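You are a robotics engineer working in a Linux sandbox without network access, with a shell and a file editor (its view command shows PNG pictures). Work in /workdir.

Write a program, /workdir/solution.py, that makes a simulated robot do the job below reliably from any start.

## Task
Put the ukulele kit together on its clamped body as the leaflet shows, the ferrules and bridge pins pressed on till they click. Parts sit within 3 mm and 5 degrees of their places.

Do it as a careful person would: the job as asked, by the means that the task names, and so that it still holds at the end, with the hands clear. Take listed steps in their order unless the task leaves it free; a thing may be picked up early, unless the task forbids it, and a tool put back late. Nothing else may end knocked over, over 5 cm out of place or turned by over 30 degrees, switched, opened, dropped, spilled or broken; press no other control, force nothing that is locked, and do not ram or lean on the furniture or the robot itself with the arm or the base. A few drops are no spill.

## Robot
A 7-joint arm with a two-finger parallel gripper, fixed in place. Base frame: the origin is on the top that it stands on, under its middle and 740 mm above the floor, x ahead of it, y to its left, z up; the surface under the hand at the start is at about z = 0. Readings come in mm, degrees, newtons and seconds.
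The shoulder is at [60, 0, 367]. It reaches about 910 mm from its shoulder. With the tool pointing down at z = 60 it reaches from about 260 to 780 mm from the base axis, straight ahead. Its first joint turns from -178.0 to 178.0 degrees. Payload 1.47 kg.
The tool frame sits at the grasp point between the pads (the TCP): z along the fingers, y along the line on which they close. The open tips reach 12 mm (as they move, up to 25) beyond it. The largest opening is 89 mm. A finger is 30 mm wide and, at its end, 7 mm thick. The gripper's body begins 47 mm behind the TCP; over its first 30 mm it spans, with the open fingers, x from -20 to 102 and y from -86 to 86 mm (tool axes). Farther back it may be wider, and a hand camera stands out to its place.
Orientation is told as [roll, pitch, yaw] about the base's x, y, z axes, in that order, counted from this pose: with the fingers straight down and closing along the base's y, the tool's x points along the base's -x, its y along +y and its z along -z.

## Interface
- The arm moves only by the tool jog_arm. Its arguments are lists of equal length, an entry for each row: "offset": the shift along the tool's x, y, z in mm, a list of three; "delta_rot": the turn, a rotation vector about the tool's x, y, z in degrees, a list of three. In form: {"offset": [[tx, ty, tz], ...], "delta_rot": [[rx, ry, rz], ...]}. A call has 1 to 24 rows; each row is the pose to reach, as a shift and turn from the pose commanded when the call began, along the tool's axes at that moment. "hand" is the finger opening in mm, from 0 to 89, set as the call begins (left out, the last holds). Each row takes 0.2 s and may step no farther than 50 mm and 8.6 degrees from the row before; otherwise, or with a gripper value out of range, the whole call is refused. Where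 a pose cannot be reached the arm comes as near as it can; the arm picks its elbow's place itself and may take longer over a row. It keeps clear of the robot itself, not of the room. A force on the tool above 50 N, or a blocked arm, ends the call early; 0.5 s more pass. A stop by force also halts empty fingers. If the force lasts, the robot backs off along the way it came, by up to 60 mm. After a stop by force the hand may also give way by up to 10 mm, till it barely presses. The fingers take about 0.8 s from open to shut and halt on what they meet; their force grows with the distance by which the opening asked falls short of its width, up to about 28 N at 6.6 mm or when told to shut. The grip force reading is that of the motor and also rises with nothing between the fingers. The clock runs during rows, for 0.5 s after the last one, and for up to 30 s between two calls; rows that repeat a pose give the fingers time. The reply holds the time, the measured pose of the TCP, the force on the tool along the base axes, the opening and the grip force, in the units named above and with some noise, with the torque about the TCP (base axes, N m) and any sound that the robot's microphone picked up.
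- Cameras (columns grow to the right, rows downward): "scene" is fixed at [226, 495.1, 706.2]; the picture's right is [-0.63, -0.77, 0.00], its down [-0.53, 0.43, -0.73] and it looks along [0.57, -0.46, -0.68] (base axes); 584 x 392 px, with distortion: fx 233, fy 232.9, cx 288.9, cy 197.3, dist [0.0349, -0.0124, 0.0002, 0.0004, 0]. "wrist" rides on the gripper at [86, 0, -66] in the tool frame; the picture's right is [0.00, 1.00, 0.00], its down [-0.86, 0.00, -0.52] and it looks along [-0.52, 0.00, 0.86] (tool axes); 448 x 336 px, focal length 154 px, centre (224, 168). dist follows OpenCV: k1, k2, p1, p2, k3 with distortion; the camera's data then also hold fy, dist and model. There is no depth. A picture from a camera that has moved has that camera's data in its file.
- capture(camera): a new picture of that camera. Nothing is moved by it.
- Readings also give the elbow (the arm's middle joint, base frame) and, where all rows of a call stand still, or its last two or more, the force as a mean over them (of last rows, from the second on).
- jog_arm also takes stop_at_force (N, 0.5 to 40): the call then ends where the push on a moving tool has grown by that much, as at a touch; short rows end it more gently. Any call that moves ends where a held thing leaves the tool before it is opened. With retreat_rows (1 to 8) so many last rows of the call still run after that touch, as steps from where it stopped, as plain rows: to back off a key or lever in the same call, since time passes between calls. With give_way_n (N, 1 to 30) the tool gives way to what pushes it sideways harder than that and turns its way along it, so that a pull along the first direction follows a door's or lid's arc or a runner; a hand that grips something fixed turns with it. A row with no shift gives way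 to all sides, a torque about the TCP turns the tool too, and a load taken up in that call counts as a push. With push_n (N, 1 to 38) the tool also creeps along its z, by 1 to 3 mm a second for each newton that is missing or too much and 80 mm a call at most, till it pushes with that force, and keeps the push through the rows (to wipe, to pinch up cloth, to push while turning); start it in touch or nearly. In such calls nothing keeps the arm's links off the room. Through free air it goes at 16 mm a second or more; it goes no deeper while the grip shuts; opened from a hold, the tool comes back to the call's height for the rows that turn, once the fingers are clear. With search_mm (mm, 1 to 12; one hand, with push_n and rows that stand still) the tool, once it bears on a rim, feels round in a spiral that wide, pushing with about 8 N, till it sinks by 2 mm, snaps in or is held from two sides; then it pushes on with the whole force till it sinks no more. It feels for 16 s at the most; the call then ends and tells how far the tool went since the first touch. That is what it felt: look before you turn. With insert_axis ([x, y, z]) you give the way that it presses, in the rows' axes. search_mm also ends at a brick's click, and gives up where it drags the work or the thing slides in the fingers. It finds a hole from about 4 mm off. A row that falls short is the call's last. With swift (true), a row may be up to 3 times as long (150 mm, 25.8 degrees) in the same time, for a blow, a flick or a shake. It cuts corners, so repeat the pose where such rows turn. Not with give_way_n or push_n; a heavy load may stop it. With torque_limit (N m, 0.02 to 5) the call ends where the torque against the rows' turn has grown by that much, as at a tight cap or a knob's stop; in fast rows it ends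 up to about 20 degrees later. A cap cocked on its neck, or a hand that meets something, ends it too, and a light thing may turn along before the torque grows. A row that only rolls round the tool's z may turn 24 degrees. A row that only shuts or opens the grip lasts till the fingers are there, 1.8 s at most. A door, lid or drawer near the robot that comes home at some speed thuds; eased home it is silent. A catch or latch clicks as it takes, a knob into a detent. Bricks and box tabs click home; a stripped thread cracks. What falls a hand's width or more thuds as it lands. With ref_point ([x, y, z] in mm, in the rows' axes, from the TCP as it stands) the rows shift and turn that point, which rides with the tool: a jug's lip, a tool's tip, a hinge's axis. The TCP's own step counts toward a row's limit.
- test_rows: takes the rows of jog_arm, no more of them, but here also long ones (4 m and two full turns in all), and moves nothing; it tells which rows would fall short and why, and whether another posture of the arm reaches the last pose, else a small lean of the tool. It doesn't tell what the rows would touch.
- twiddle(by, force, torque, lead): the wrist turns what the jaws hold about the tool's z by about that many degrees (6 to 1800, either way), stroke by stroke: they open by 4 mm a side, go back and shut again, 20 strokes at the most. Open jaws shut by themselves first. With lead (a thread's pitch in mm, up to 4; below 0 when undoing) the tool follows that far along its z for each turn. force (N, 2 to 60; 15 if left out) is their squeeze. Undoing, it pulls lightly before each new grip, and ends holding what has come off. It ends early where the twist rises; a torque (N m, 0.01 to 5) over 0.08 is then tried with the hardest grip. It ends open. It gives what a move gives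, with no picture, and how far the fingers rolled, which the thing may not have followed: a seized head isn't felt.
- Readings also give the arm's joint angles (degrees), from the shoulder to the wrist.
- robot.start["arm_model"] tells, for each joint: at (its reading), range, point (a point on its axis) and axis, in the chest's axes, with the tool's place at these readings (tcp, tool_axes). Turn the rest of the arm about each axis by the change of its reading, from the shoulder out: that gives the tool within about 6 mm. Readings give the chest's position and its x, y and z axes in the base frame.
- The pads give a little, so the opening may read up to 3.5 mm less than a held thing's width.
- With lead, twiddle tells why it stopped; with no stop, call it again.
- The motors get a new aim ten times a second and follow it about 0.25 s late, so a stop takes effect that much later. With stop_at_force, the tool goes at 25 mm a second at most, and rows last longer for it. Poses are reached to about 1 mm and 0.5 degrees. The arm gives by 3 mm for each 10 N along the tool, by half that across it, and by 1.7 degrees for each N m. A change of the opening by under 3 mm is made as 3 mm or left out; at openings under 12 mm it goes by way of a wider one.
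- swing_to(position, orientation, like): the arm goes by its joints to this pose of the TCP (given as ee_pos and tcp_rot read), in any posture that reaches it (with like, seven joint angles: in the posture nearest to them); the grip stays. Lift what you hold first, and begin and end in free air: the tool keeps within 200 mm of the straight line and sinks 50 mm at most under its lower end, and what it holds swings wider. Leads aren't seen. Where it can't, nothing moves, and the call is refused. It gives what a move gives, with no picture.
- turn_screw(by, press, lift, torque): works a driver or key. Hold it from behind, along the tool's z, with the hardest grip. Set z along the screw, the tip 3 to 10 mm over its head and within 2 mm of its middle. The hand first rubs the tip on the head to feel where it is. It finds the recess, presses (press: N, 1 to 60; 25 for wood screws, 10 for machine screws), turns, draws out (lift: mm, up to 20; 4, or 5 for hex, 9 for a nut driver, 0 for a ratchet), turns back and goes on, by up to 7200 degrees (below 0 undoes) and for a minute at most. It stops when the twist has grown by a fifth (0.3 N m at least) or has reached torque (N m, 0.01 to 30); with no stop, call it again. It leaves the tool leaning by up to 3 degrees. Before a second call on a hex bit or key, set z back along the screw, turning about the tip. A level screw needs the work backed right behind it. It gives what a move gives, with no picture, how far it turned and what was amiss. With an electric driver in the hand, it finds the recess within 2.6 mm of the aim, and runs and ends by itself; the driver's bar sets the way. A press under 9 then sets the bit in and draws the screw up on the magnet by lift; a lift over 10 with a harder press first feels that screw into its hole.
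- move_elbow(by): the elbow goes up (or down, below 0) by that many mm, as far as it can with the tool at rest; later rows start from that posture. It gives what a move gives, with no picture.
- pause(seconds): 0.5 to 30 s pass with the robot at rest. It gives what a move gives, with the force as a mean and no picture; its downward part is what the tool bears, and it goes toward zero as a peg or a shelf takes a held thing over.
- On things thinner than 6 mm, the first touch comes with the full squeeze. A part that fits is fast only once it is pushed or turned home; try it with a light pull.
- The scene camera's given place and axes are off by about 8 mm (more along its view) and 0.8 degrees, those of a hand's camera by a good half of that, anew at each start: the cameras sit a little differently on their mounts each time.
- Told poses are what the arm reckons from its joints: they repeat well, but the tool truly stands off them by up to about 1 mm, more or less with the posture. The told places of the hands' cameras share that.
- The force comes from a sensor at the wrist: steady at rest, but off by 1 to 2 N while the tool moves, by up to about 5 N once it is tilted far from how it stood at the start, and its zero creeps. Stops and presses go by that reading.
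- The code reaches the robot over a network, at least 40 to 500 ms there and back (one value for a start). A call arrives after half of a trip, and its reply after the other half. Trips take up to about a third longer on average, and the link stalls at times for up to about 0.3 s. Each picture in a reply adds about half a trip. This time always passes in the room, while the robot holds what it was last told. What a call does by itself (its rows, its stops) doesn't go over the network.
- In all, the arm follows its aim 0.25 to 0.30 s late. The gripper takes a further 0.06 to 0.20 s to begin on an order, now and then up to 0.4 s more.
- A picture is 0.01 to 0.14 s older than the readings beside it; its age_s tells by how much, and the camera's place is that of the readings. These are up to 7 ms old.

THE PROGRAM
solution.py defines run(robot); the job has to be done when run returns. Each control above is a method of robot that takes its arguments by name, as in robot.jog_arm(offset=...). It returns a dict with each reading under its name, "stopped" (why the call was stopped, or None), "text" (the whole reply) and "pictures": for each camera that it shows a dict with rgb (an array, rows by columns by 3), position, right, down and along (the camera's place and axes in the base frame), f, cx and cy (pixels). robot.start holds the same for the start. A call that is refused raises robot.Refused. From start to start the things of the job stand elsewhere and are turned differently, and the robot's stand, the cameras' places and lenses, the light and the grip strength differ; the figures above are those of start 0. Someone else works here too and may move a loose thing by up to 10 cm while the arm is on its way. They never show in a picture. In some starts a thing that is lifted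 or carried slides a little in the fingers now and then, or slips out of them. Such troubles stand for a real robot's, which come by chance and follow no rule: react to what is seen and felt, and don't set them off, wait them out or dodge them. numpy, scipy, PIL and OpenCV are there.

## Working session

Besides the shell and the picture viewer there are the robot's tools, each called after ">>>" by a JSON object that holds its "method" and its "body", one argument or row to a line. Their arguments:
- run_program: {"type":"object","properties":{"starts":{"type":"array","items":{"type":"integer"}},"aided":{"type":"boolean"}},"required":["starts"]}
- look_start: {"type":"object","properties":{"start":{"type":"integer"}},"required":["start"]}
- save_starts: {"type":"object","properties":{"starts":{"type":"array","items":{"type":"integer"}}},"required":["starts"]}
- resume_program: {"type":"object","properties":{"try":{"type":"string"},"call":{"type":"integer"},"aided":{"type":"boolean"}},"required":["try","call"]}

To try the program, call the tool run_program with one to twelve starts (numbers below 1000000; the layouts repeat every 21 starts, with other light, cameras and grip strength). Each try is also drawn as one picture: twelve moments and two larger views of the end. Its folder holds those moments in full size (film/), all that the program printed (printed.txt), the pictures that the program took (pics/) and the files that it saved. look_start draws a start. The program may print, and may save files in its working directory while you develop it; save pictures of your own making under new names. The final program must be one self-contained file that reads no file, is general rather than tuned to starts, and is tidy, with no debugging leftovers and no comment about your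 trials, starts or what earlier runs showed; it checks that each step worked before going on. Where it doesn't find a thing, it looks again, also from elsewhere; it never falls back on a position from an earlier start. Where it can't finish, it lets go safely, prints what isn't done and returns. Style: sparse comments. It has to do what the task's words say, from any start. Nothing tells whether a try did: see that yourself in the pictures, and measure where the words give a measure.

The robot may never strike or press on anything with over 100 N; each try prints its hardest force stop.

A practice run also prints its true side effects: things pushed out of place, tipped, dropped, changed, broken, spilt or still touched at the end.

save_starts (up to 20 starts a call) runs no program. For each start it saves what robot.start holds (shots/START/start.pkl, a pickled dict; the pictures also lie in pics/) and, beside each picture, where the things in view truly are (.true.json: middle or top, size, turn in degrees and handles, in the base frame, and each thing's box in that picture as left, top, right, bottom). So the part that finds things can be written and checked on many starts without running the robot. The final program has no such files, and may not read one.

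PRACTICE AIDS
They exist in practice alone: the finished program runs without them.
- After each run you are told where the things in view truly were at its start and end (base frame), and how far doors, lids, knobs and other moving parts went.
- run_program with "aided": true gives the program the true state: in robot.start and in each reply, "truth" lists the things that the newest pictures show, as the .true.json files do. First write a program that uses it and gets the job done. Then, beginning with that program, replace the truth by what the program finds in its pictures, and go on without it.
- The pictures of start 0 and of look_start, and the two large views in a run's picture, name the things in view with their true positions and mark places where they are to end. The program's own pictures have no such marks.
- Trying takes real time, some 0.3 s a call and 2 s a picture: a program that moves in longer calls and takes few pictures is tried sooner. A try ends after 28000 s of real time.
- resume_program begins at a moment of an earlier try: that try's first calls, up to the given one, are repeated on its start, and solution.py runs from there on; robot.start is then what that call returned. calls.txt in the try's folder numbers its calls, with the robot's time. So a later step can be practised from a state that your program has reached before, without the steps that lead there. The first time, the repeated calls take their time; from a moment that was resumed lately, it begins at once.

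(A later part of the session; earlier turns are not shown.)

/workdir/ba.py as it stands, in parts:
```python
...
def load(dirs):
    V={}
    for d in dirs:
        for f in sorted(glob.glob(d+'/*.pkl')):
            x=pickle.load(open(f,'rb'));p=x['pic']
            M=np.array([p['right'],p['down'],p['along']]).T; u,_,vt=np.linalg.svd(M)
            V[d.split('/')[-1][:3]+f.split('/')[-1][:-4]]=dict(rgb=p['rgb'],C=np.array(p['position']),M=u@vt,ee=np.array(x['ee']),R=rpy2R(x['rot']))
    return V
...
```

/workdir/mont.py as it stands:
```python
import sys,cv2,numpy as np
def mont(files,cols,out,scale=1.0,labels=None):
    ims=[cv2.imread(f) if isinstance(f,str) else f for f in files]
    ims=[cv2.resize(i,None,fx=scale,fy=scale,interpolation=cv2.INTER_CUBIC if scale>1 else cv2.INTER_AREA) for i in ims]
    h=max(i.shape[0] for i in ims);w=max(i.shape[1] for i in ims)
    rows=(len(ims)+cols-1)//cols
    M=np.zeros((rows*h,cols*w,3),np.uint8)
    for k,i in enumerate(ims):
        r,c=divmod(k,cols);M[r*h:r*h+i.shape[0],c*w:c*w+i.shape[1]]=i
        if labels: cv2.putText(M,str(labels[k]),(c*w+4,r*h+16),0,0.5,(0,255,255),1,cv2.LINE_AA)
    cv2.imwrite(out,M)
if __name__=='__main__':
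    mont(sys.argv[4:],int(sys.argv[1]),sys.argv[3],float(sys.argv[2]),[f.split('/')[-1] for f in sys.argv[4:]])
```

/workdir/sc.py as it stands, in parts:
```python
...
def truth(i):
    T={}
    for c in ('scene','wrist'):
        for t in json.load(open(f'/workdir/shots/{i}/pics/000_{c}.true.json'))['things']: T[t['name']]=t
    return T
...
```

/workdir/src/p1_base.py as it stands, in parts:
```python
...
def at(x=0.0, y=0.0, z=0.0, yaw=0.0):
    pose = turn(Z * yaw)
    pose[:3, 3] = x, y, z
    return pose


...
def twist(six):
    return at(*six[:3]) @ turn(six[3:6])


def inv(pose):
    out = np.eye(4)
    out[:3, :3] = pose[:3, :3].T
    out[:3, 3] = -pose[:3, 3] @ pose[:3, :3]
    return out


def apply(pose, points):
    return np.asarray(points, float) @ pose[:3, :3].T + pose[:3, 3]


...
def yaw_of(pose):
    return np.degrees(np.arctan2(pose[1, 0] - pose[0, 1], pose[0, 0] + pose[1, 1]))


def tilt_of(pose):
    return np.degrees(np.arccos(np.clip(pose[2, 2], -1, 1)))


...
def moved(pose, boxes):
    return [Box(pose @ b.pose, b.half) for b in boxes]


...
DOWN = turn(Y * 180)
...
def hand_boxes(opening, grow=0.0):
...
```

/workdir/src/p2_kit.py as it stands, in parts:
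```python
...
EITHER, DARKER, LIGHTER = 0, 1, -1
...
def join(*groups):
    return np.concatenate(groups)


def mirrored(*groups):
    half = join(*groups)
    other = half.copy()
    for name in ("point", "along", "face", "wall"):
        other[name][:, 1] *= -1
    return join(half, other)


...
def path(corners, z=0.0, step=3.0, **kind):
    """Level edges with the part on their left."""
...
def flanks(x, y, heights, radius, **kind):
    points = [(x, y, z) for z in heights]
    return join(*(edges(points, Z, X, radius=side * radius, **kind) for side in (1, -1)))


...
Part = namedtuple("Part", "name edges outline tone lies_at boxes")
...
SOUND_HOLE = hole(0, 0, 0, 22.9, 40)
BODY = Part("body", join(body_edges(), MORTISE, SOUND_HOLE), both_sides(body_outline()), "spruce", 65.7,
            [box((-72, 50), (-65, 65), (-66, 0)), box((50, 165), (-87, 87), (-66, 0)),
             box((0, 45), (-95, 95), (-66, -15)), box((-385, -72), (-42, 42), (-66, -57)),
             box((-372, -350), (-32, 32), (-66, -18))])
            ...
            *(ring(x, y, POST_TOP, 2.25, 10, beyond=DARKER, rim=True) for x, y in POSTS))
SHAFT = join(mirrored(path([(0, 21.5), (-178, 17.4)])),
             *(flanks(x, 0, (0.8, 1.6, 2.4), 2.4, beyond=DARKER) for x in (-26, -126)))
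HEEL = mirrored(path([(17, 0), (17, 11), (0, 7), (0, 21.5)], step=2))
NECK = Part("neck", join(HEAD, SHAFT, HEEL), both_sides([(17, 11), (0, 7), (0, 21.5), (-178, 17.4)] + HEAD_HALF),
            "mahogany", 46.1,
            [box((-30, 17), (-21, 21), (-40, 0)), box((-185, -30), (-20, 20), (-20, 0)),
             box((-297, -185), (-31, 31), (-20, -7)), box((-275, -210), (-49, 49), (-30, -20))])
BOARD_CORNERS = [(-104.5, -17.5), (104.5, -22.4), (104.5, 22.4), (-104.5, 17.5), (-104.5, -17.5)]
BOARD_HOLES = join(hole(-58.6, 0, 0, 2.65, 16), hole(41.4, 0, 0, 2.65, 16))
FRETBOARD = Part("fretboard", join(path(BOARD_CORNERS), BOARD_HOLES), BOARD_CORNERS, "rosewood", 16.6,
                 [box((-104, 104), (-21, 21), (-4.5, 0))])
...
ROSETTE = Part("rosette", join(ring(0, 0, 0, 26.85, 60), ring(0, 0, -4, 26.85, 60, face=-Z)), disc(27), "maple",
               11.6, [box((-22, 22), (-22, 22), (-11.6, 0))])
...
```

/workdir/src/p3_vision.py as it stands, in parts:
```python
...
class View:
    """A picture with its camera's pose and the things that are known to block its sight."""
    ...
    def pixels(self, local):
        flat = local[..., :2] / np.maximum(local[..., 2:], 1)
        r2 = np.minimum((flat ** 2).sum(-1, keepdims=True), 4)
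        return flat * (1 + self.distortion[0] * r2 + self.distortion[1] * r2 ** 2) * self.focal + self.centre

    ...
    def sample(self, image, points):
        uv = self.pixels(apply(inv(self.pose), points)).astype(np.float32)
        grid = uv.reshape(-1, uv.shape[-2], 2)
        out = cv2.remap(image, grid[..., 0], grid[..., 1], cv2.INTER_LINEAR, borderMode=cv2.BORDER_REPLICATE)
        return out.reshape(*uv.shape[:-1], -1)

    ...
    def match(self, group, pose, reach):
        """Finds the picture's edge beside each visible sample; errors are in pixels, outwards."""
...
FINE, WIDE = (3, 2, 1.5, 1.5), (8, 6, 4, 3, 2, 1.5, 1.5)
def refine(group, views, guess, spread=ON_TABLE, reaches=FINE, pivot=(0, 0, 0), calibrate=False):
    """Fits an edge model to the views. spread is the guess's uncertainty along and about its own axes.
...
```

View /workdir/v/a.png

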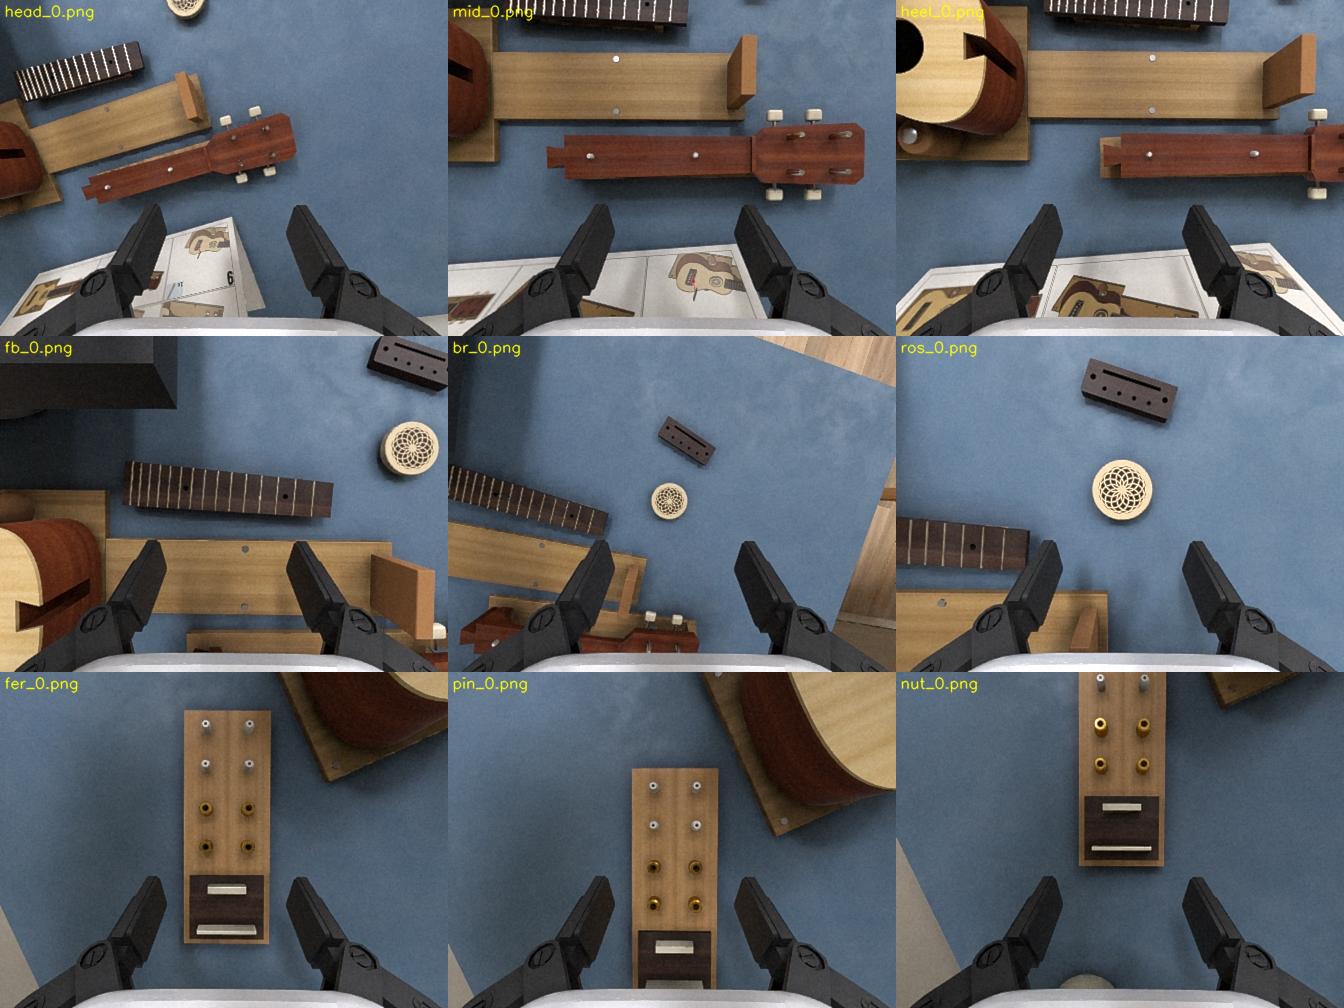

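```bash
cd /workdir && cat vis.py | head -5; cat t1.py | head -40; cat runs/006_start18/printed.txt | head -20; python3 - <<'E'
from sc import *
for i in (3,18):
    for n,t in truth(i).items(): print(i,n,t['centre'],t['yaw'],t['size'])
E
```

```text
"""Assembles the soprano ukulele kit in the leaflet's order.

Lengths are in mm and angles in degrees. A pose is a 4 x 4 matrix. Every part has its origin on its
top face. The body's origin is the middle of the sound hole, with x towards the tail.
"""
from vis import *
import pickle,time,glob
np.set_printoptions(suppress=True,precision=2,linewidth=200)
J=pickle.load(open('jig0.pkl','rb'))
for i in range(20):
    d=pickle.load(open(f'shots/{i}/start.pkl','rb')); v=View(d['pictures']['scene']); t=time.time()
    c=candidates(BODY,[v],at(350,0,65.7),(500,850),3,3,12)
    f=refine(BODY.edges,[v],c[0][1],(10,10,5,.5,.5,5),FINE)
    print(i,np.round([x[0] for x in c],2),np.round(f.pose[:2,3]-J[i][:2]),round(wrap(yaw_of(f.pose)-J[i][2])),round(f.share,2),[round(refine(BODY.edges,[v],x[1],(10,10,5,.5,.5,5)).share,2) for x in c[1:]],round(time.time()-t,1))
for run in ('004_start3','006_start18'):
    M=[]
    for f in glob.glob(f'runs/{run}/*.pkl'):
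        x=pickle.load(open(f,'rb')); T=at(*x['ee']); T[:3,:3]=Rotation.from_euler('xyz',x['rot'],degrees=True).as_matrix(); m=inv(T@DOWN)@camera_pose(x['pic']); M.append(np.r_[m[:3,3],m[:3,2]*100])
    print(np.median(M,0),np.std(M,0))
body_3 skip
dow_t1 skip
dow_o1 skip
dow_t3 skip
head_o0 skip
head_t1 skip
head_t2 skip
fb_4 skip
pin_t2 skip
STOP stopped in row 12: the force on the tool changed by as much as was asked; the commanded pose now lies on the row's line, as far along as the tool got
89 88.8 0.3 [250.0, -400.4, 12.3] [-0.2, -0.1, 0.3]
STOP stopped in row 8: the force on the tool changed by as much as was asked; the commanded pose now lies on the row's line, as far along as the tool got
60 60.1 0.1 [249.9, -400.3, 21.0] [-0.3, -0.5, -0.1]
STOP stopped in row 6: the force on the tool changed by as much as was asked; the commanded pose now lies on the row's line, as far along as the tool got
40 39.9 0.1 [250.2, -400.3, 24.3] [0.1, -0.4, 0.0]
STOP stopped in row 6: the force on the tool changed by as much as was asked; the commanded pose now lies on the row's line, as far along as the tool got
30 30.0 0.0 [249.8, -399.7, 25.3] [0.0, -0.4, 0.2]
STOP stopped in row 6: the force on the tool changed by as much as was asked; the commanded pose now lies on the row's line, as far along as the tool got
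20 19.9 0.1 [250.1, -400.3, 25.5] [0.4, -0.3, 0.4]
STOP stopped in row 6: the force on the tool changed by as much as was asked; the commanded pose now lies on the row's line, as far along as the tool got
3 ukulele neck [365.0, 373.0, 31.0] -89.0 [314.0, 99.0, 49.0]
3 fretboard [189.0, 250.0, 15.0] -94.0 [209.0, 45.0, 5.0]
3 bridge [51.0, 444.0, 5.0] -18.0 [30.0, 84.0, 9.0]
3 carved rosette [143.0, 438.0, 6.0] -57.0 [54.0, 54.0, 12.0]
3 bone nut [425.0, -268.0, 18.0] -25.0 [6.0, 35.0, 10.0]
3 bone saddle [459.0, -284.0, 19.0] -25.0 [3.0, 54.0, 12.0]
3 brass ferrule [380.0, -269.0, 18.0] -115.0 [14.0, 14.0, 9.0]
3 leaflet [585.0, 216.0, 133.0] -85.0 [420.0, 193.0, 265.0]
3 neck rest [365.0, 370.0, 14.0] -89.0 [325.0, 50.0, 28.0]
18 ukulele neck [654.0, 97.0, 31.0] -132.0 [314.0, 99.0, 49.0]
18 fretboard [306.0, 157.0, 15.0] -146.0 [209.0, 45.0, 5.0]
18 bridge [443.0, 266.0, 5.0] -39.0 [30.0, 84.0, 9.0]
18 carved rosette [613.0, 278.0, 6.0] -144.0 [54.0, 54.0, 12.0]
18 bone nut [131.0, -388.0, 18.0] -70.0 [6.0, 35.0, 10.0]
18 bone saddle [144.0, -424.0, 19.0] -70.0 [3.0, 54.0, 12.0]
18 brass ferrule [99.0, -357.0, 18.0] -160.0 [14.0, 14.0, 9.0]
18 leaflet [589.0, -241.0, 133.0] -141.0 [420.0, 193.0, 265.0]
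18 parts holder [112.0, -333.0, 8.0] -160.0 [84.0, 228.0, 16.0]
```

```bash
cd /workdir && cat > ol.py <<'E'
# offline helpers
import pickle,glob,sys
exec(''.join(open(f).read() for f in sorted(glob.glob('/workdir/src/p[0-9]*.py'))))
from mont import mont
np.set_printoptions(suppress=True,precision=2,linewidth=200)
HE={'005_start3':[-1.93,-2.5,1.63,.08,-.11,-.4],'004_start3':[-1.93,-2.5,1.63,.08,-.11,-.4],'006_start18':[1.06,1.43,-.77,-.05,-.03,.05]}
def old(run,pat):
    out=[]
    for f in sorted(glob.glob(f'/workdir/runs/{run}/{pat}.pkl')):
        x=pickle.load(open(f,'rb')); v=View(x['pic'],twist(HE[run])); v.name=f.split('/')[-1][:-4]
        T=at(*x['ee']); T[:3,:3]=Rotation.from_euler('xyz',x['rot'],degrees=True).as_matrix(); v.tool=T@DOWN
        v.blockers=moved(v.tool,hand_boxes(89,1.5)); out.append(v)
    return out
def ortho(v,frame,xr,yr,s,ticks=0,gain=1):
    xs=np.arange(xr[0],xr[1],1/s);ys=np.arange(yr[1],yr[0],-1/s)
    g=apply(frame,np.stack(np.meshgrid(xs,ys,[0.]),-1)[:,:,0])
    uv=v.pixels(apply(inv(v.pose),g)).astype(np.float32)
    im=cv2.remap(v.rgb[:,:,::-1].astype(np.uint8),uv[...,0],uv[...,1],cv2.INTER_CUBIC)
    if gain!=1: im=(255*(im/255.)**(1/gain)).astype(np.uint8)
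    if ticks:
        for x in range(int(np.ceil(xr[0]/ticks))*ticks,int(xr[1]),ticks):
            for y in range(int(np.ceil(yr[0]/ticks))*ticks,int(yr[1]),ticks):
                cv2.circle(im,(int(round((x-xr[0])*s)),int(round((yr[1]-y)*s))),1,(0,255,0),-1)
    return im
def overlay(v,items,s=4,crop=None,gain=1):
    im=cv2.resize(v.rgb[:,:,::-1].astype(np.uint8),None,fx=s,fy=s,interpolation=cv2.INTER_CUBIC)
    if gain!=1: im=(255*(im/255.)**(1/gain)).astype(np.uint8)
    allp=[]
    for group,pose in items:
        m=v.match(group,pose,2)
        if m is None: continue
        uv=v.pixels(apply(inv(v.pose)@pose,m.point)); allp.append(uv)
        for p,e,w in zip(uv,m.error,m.weight):
            cv2.circle(im,tuple(int(round(c*16)) for c in (p+.5)*s-.5),16,(0,255,0) if abs(e)<.8 and w>.35 else (0,0,255),-1,cv2.LINE_AA,4)
    if crop is not None:
        if np.isscalar(crop): crop=(crop,crop)
        if len(crop)==2:
            a=np.concatenate(allp) if allp else np.array([[224,168]]); c=(a.min(0)+a.max(0))/2; crop=(c[0]-crop[0]/2,c[1]-crop[1]/2,*crop)
        x,y,w,h=[int(k) for k in crop]; x=int(np.clip(x,0,448-w)); y=int(np.clip(y,0,336-h)); im=im[y*s:(y+h)*s,x*s:(x+w)*s]
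    return im
E
cat > t2.py <<'E'
from ol import *
ims=[]
for run,pat,g in (('005_start3','ros_*',at(143,438,11.6,-57)),('006_start18','ros_*',at(613,278,11.6,-144))):
    vs=old(run,pat); f=refine(ROSETTE.edges,vs,g,(8,8,1,.1,.1,.01),WIDE); print(f.pose[:3,3],f.share)
    for v in vs:
        radii=np.arange(4,24,1.0); a=np.radians(np.arange(0,360,2.0))
        pts=np.stack([np.outer(radii,np.cos(a)),np.outer(radii,np.sin(a)),np.zeros((len(radii),len(a)))],-1)
        s=v.sample(v.rgb.mean(2),apply(f.pose,pts))[...,0]
        h=(s*np.exp(-12j*a)).mean(1)/s.mean()
        print(v.name,round(np.linalg.norm(v.pose[:3,3]-f.pose[:3,3])),np.round(h.real*100).astype(int),np.round(h.imag*100).astype(int))
    ims.append(ortho(vs[0],f.pose,(-30,30),(-30,30),8,5))
vs=old('006_start18','fb_*'); f=refine(FRETBOARD.edges,vs,at(306,157,16.6,-146),reaches=WIDE); print(f.pose[:3,3],yaw_of(f.pose),f.share)
mont(ims,2,'v/a.png'); mont([ortho(v,f.pose,(-110,110),(-26,26),6,10,1.5) for v in vs[:3]],1,'v/b.png')
E
python3 t2.py
```

```text
[141.44 438.32  11.38] 1.0
ros_0 139 [ -4 -11 -16 -14   1  18  26  27  17  -7 -25 -28 -17  14  28   9 -13   5   3   0] [ 0  0  0  0  0  0 -1 -1 -1  0  1  1  0 -1 -1  0  1  0  0  0]
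ros_1 244 [ -1  -2  -4  -3   2  10  16  16   9  -5 -17 -19  -8  10  16   6  -2   2   3   1] [ 0  0  0  0  0  0  0 -1 -2 -2  1  1  0 -1 -2  0  0 -1 -1  0]
ros_2 238 [ -1  -3  -6  -5   2  11  16  17   9  -6 -19 -22 -10   9  16   5  -4   2   3   1] [ 0  0  0  0 -1  0  0 -1  0  1  2  1  1 -1 -1  0  0  1  0  0]
ros_3 240 [ -1  -3  -5  -5   2  12  18  17  10  -5 -18 -21 -10   8  16   6  -4   1   3   0] [ 0  0  0  0  0  0 -1 -1  0  1  1  1  1  0 -1 -1  0  0  0  0]
[613.05 278.1   10.5 ] 0.9766763848396501
ros_o0 131 [  2   4   5  10   7   6   6   7   3  -5 -10 -12  -3   7   9   3   4   0   0   1] [1 0 0 0 2 0 0 1 0 0 0 0 1 1 0 0 0 0 0 0]
ros_o1 130 [-1  4 11  7  2 -4 -2 -4 -7 -3 -5 -5  1  4 -1  3  6  2 -1  1] [-1 -1 -1  1  1  1  0  0  0  0  0  0  0 -1  0 -1  0 -1  1  0]
ros_o2 131 [  1   4   5  -1   5   8  13  13   6  -8 -15 -16  -5   7   9   2   2   2   0   1] [ 0 -1  0  2  1  1  0 -1  0  0  1  1  0 -1 -1 -1  0  0  0  0]
ros_t0 93 [-16 -34 -36 -32  -2  31  32  31  25  -8 -33 -27 -26  16  31  25 -34  16  -1   0] [ 1  0  1  1  0 -1 -1 -1 -1  0  1  1  1  0 -1 -1  1 -1  0  0]
ros_t1 93 [-16 -33 -36 -32  -3  29  33  31  27  -6 -33 -26 -28  13  31  28 -34  13   0   0] [ 1  1  1  1  0 -1 -1 -1 -1  0  1  1  0  0 -1 -1  1 -1  0  0]
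ros_t2 93 [-15 -31 -34 -30  -3  28  32  30  26  -5 -31 -27 -27  12  31  26 -31  11   2   0] [ 0  1  1  1  0 -1 -1 -1 -1  0  1  1  1  0 -1 -1  1  0  0  0]
[306.49 156.97  16.69] -146.09694540665222 0.9438058748403576
```

View /workdir/v/a.png

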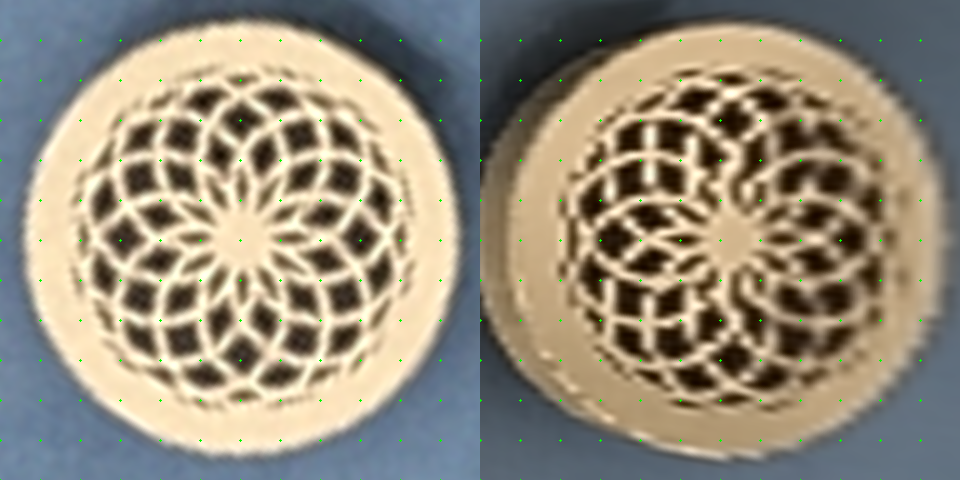

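View /workdir/v/b.png

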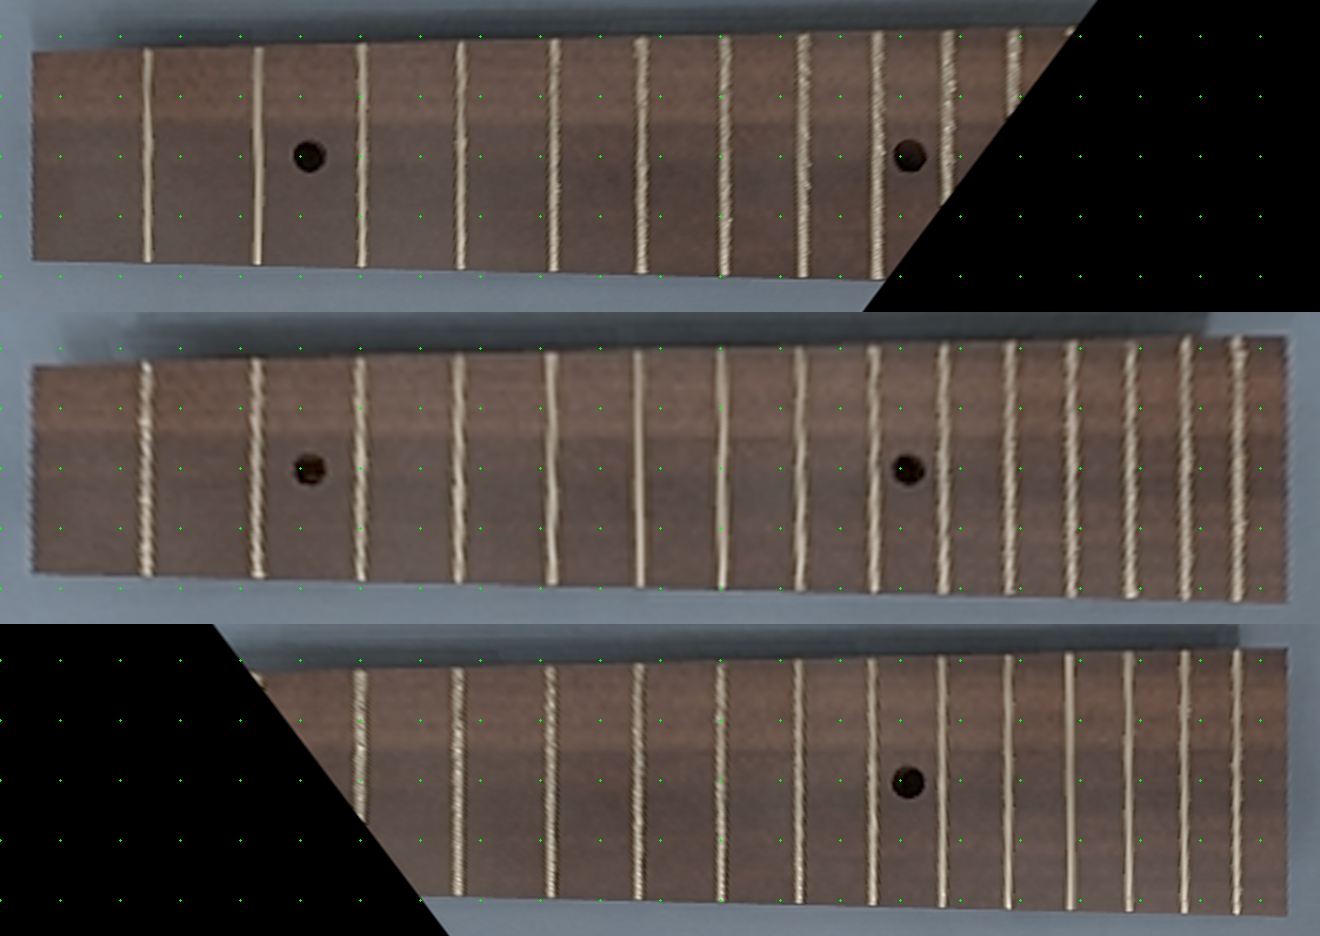

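```bash
cd /workdir && cat > t2.py <<'E'
from ol import *
R='006_start18'
vs=old(R,'body_*')+old(R,'dow_*')+old(R,'mort_*')
f=refine(BODY.edges,vs,at(302.77,-93.14,65.7,225.07),(2,2,1,.2,.2,1)); J=f.pose; print(J[:3,3],yaw_of(J),tilt_of(J),f.share)
dv=old(R,'dow_*')
ims=[]
for y in (34,-34):
    for r in (2.2,2.4,2.6):
        g=flanks(0,0,np.arange(1,5.1,.5),r)
        f=refine(g,dv,J@at(107.3,y),(2,2,.001,.001,.001,.001)); print(y,r,(inv(J)@f.pose)[:3,3],f.share,f.count)
    ims+=[overlay(v,[(flanks(0,0,np.arange(1,8.1,1),2.4),f.pose)],8,28) for v in dv]
nv=old(R,'head_*')+old(R,'mid_*')+old(R,'heel_*')
f=refine(NECK.edges,nv,at(559.7,-6.44,46.1,-132.31),(2,2,1,.2,.2,1)); N=f.pose; print(N[:3,3],yaw_of(N),tilt_of(N),f.share)
for x in (-26,-126):
    g=flanks(0,0,np.arange(.5,2.6,.5),2.3)
    f=refine(g,nv,N@at(x,0),(2,2,.001,.001,.001,.001)); print(x,(inv(N)@f.pose)[:3,3],f.share,f.count)
    ims+=[overlay(v,[(flanks(0,0,np.arange(1,4.1,1),2.3),f.pose)],8,28) for v in (old(R,'heel_*') if x==-26 else old(R,'mid_*'))][:5]
mont(ims,5,'v/a.png')
mont([ortho(v,N,(-215,-150),(-25,25),6,5,1.5) for v in old(R,'head_*')+old(R,'mid_*')],3,'v/b.png')
E
python3 t2.py
```

```text
[302.81 -93.15  65.64] -134.93217863815937 0.06789048851268974 0.9411764705882353
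34 2.2 [107.14  33.8    0.  ] 0.7 90
34 2.4 [107.14  34.22   0.  ] 0.9333333333333333 90
34 2.6 [107.03  34.31  -0.  ] 0.9111111111111111 90
-34 2.2 [106.68 -34.19   0.  ] 0.7777777777777778 90
-34 2.4 [107.11 -33.77   0.  ] 0.9 90
-34 2.6 [107.22 -33.84   0.  ] 0.9111111111111111 90
[559.63  -6.51  45.96] -132.31968482187156 0.027830041010635218 0.9500185116623473
-26 [-26.95  -0.46   0.  ] 0.8666666666666667 90
-126 [-126.21   -0.2     0.  ] 0.9272727272727272 110
```

View /workdir/v/a.png

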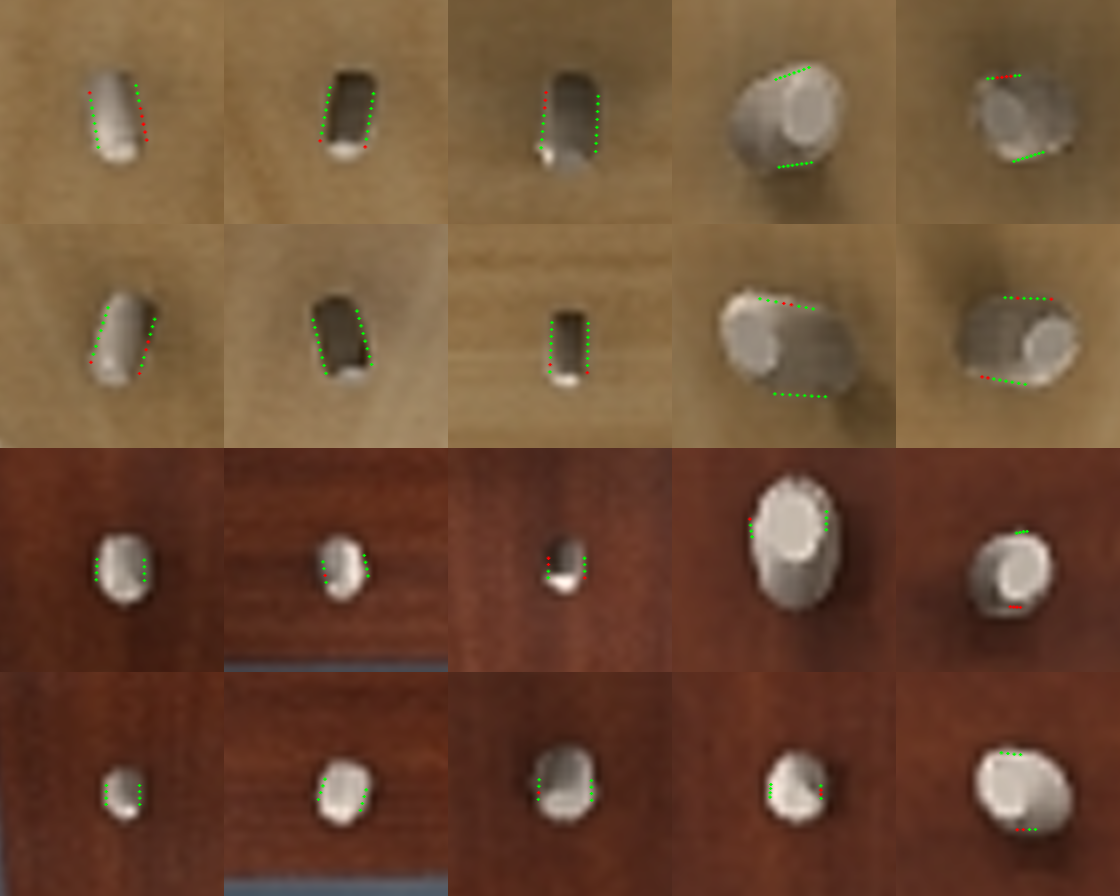

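View /workdir/v/b.png

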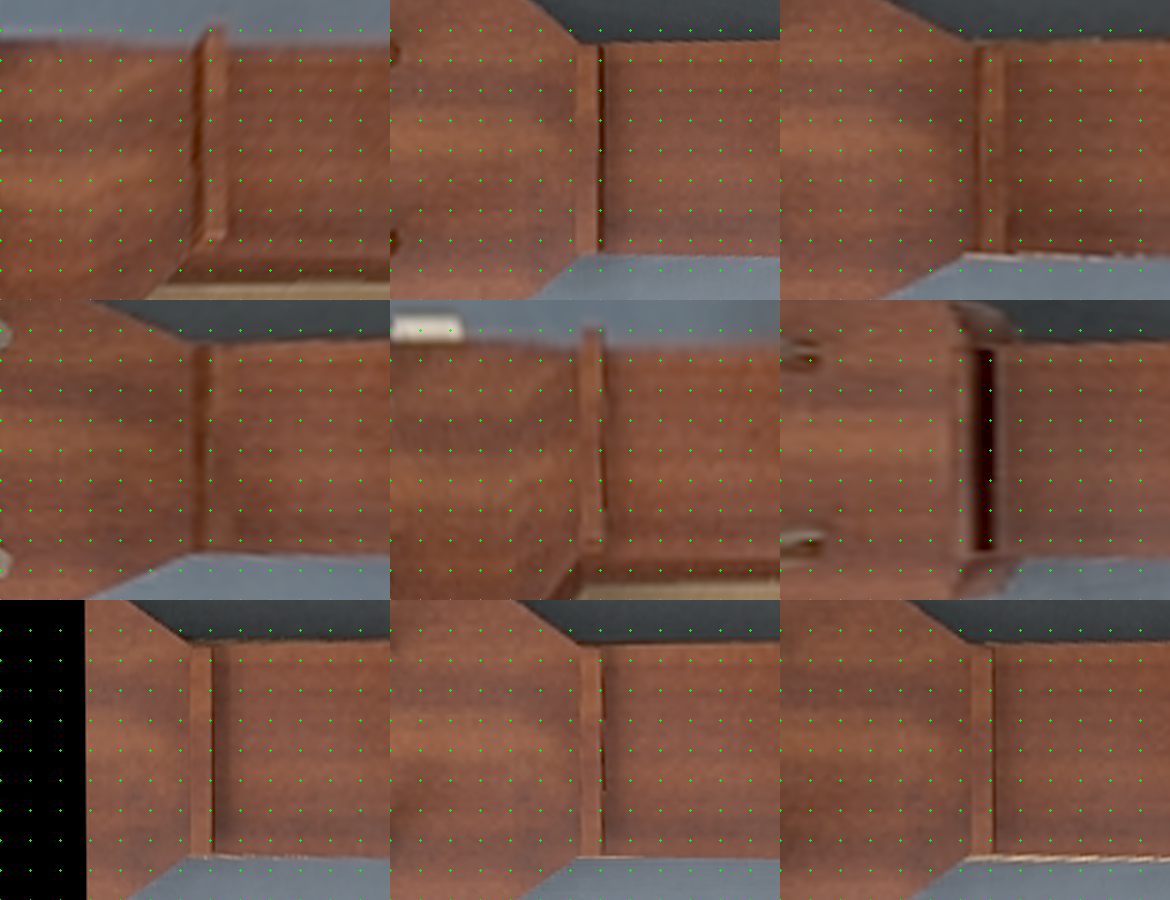

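```bash
cd /workdir && python3 - <<'E'
import re
p='src/p2_kit.py'; s=open(p).read()
s=s.replace('''SHAFT = join(mirrored(path([(0, 21.5), (-178, 17.4)])),
             *(flanks(x, 0, (0.8, 1.6, 2.4), 2.4, beyond=DARKER) for x in (-26, -126)))''','''SHAFT = join(mirrored(path([(0, 21.5), (-178, 17.4)])),
             *(flanks(x, 0, (0.6, 1.2, 1.8, 2.4), 2.4, beyond=DARKER) for x in (-26.3, -126.3)))''')
s=s.replace('''FRETBOARD = Part("fretboard", join(path(BOARD_CORNERS), BOARD_HOLES), BOARD_CORNERS''','''FRETS = join(*(path([(x + 0.7 * side, -15 * side), (x + 0.7 * side, 15 * side)], 0.5, 6, beyond=DARKER, rim=True)
               for x in 240 - 345 * 2 ** (-np.arange(1, 16) / 12) for side in (1, -1)))
FRETBOARD = Part("fretboard", join(path(BOARD_CORNERS), BOARD_HOLES, FRETS), BOARD_CORNERS''')
s=s.replace('''BODY = Part("body"''','''BODY_DOWELS = join(*(flanks(107.1, y, np.arange(1, 6, 0.7), 2.5) for y in (34, -34)))
BODY = Part("body"''')
open(p,'w').write(s)
E
cat > t2.py <<'E'
from ol import *
for run,pat,g in (('006_start18','fb_*',at(306,157,16.6,-146)),('005_start3','fb_*',at(189,250,16.6,-94))):
    vs=old(run,pat)
    E=join(path(BOARD_CORNERS),BOARD_HOLES)
    f=refine(E,vs,g,reaches=WIDE); print(f.pose[:3,3],yaw_of(f.pose),f.share)
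    for name,G in (('holes',BOARD_HOLES),('frets',FRETS),('rim',path(BOARD_CORNERS))):
        q=refine(G,vs,f.pose,(1,1,.001,.001,.001,.001)); print(name,(inv(f.pose)@q.pose)[:3,3],q.share)
    q=refine(FRETS,vs,f.pose,(1,1,1,.001,.001,.001)); print((inv(f.pose)@q.pose)[:3,3],q.share)
E
python3 t2.py
```

```text
[306.49 156.97  16.69] -146.09694540665222 0.9438058748403576
holes [ 0.05 -0.06 -0.  ] 0.9652777777777778
frets [ 0.44 -0.    0.  ] 0.9080118694362018
rim [-0.13  0.01 -0.  ] 0.9436619718309859
[ 0.41 -0.    0.32] 0.9094955489614244
[188.41 250.32  17.19] -94.2109881968624 0.9848993288590604
holes [ 0.04 -0.04 -0.  ] 0.9765625
frets [ 0.73 -0.    0.  ] 0.989247311827957
rim [-0.11  0.03 -0.  ] 0.9850427350427351
[0.76 0.   0.66] 0.9913793103448276
```

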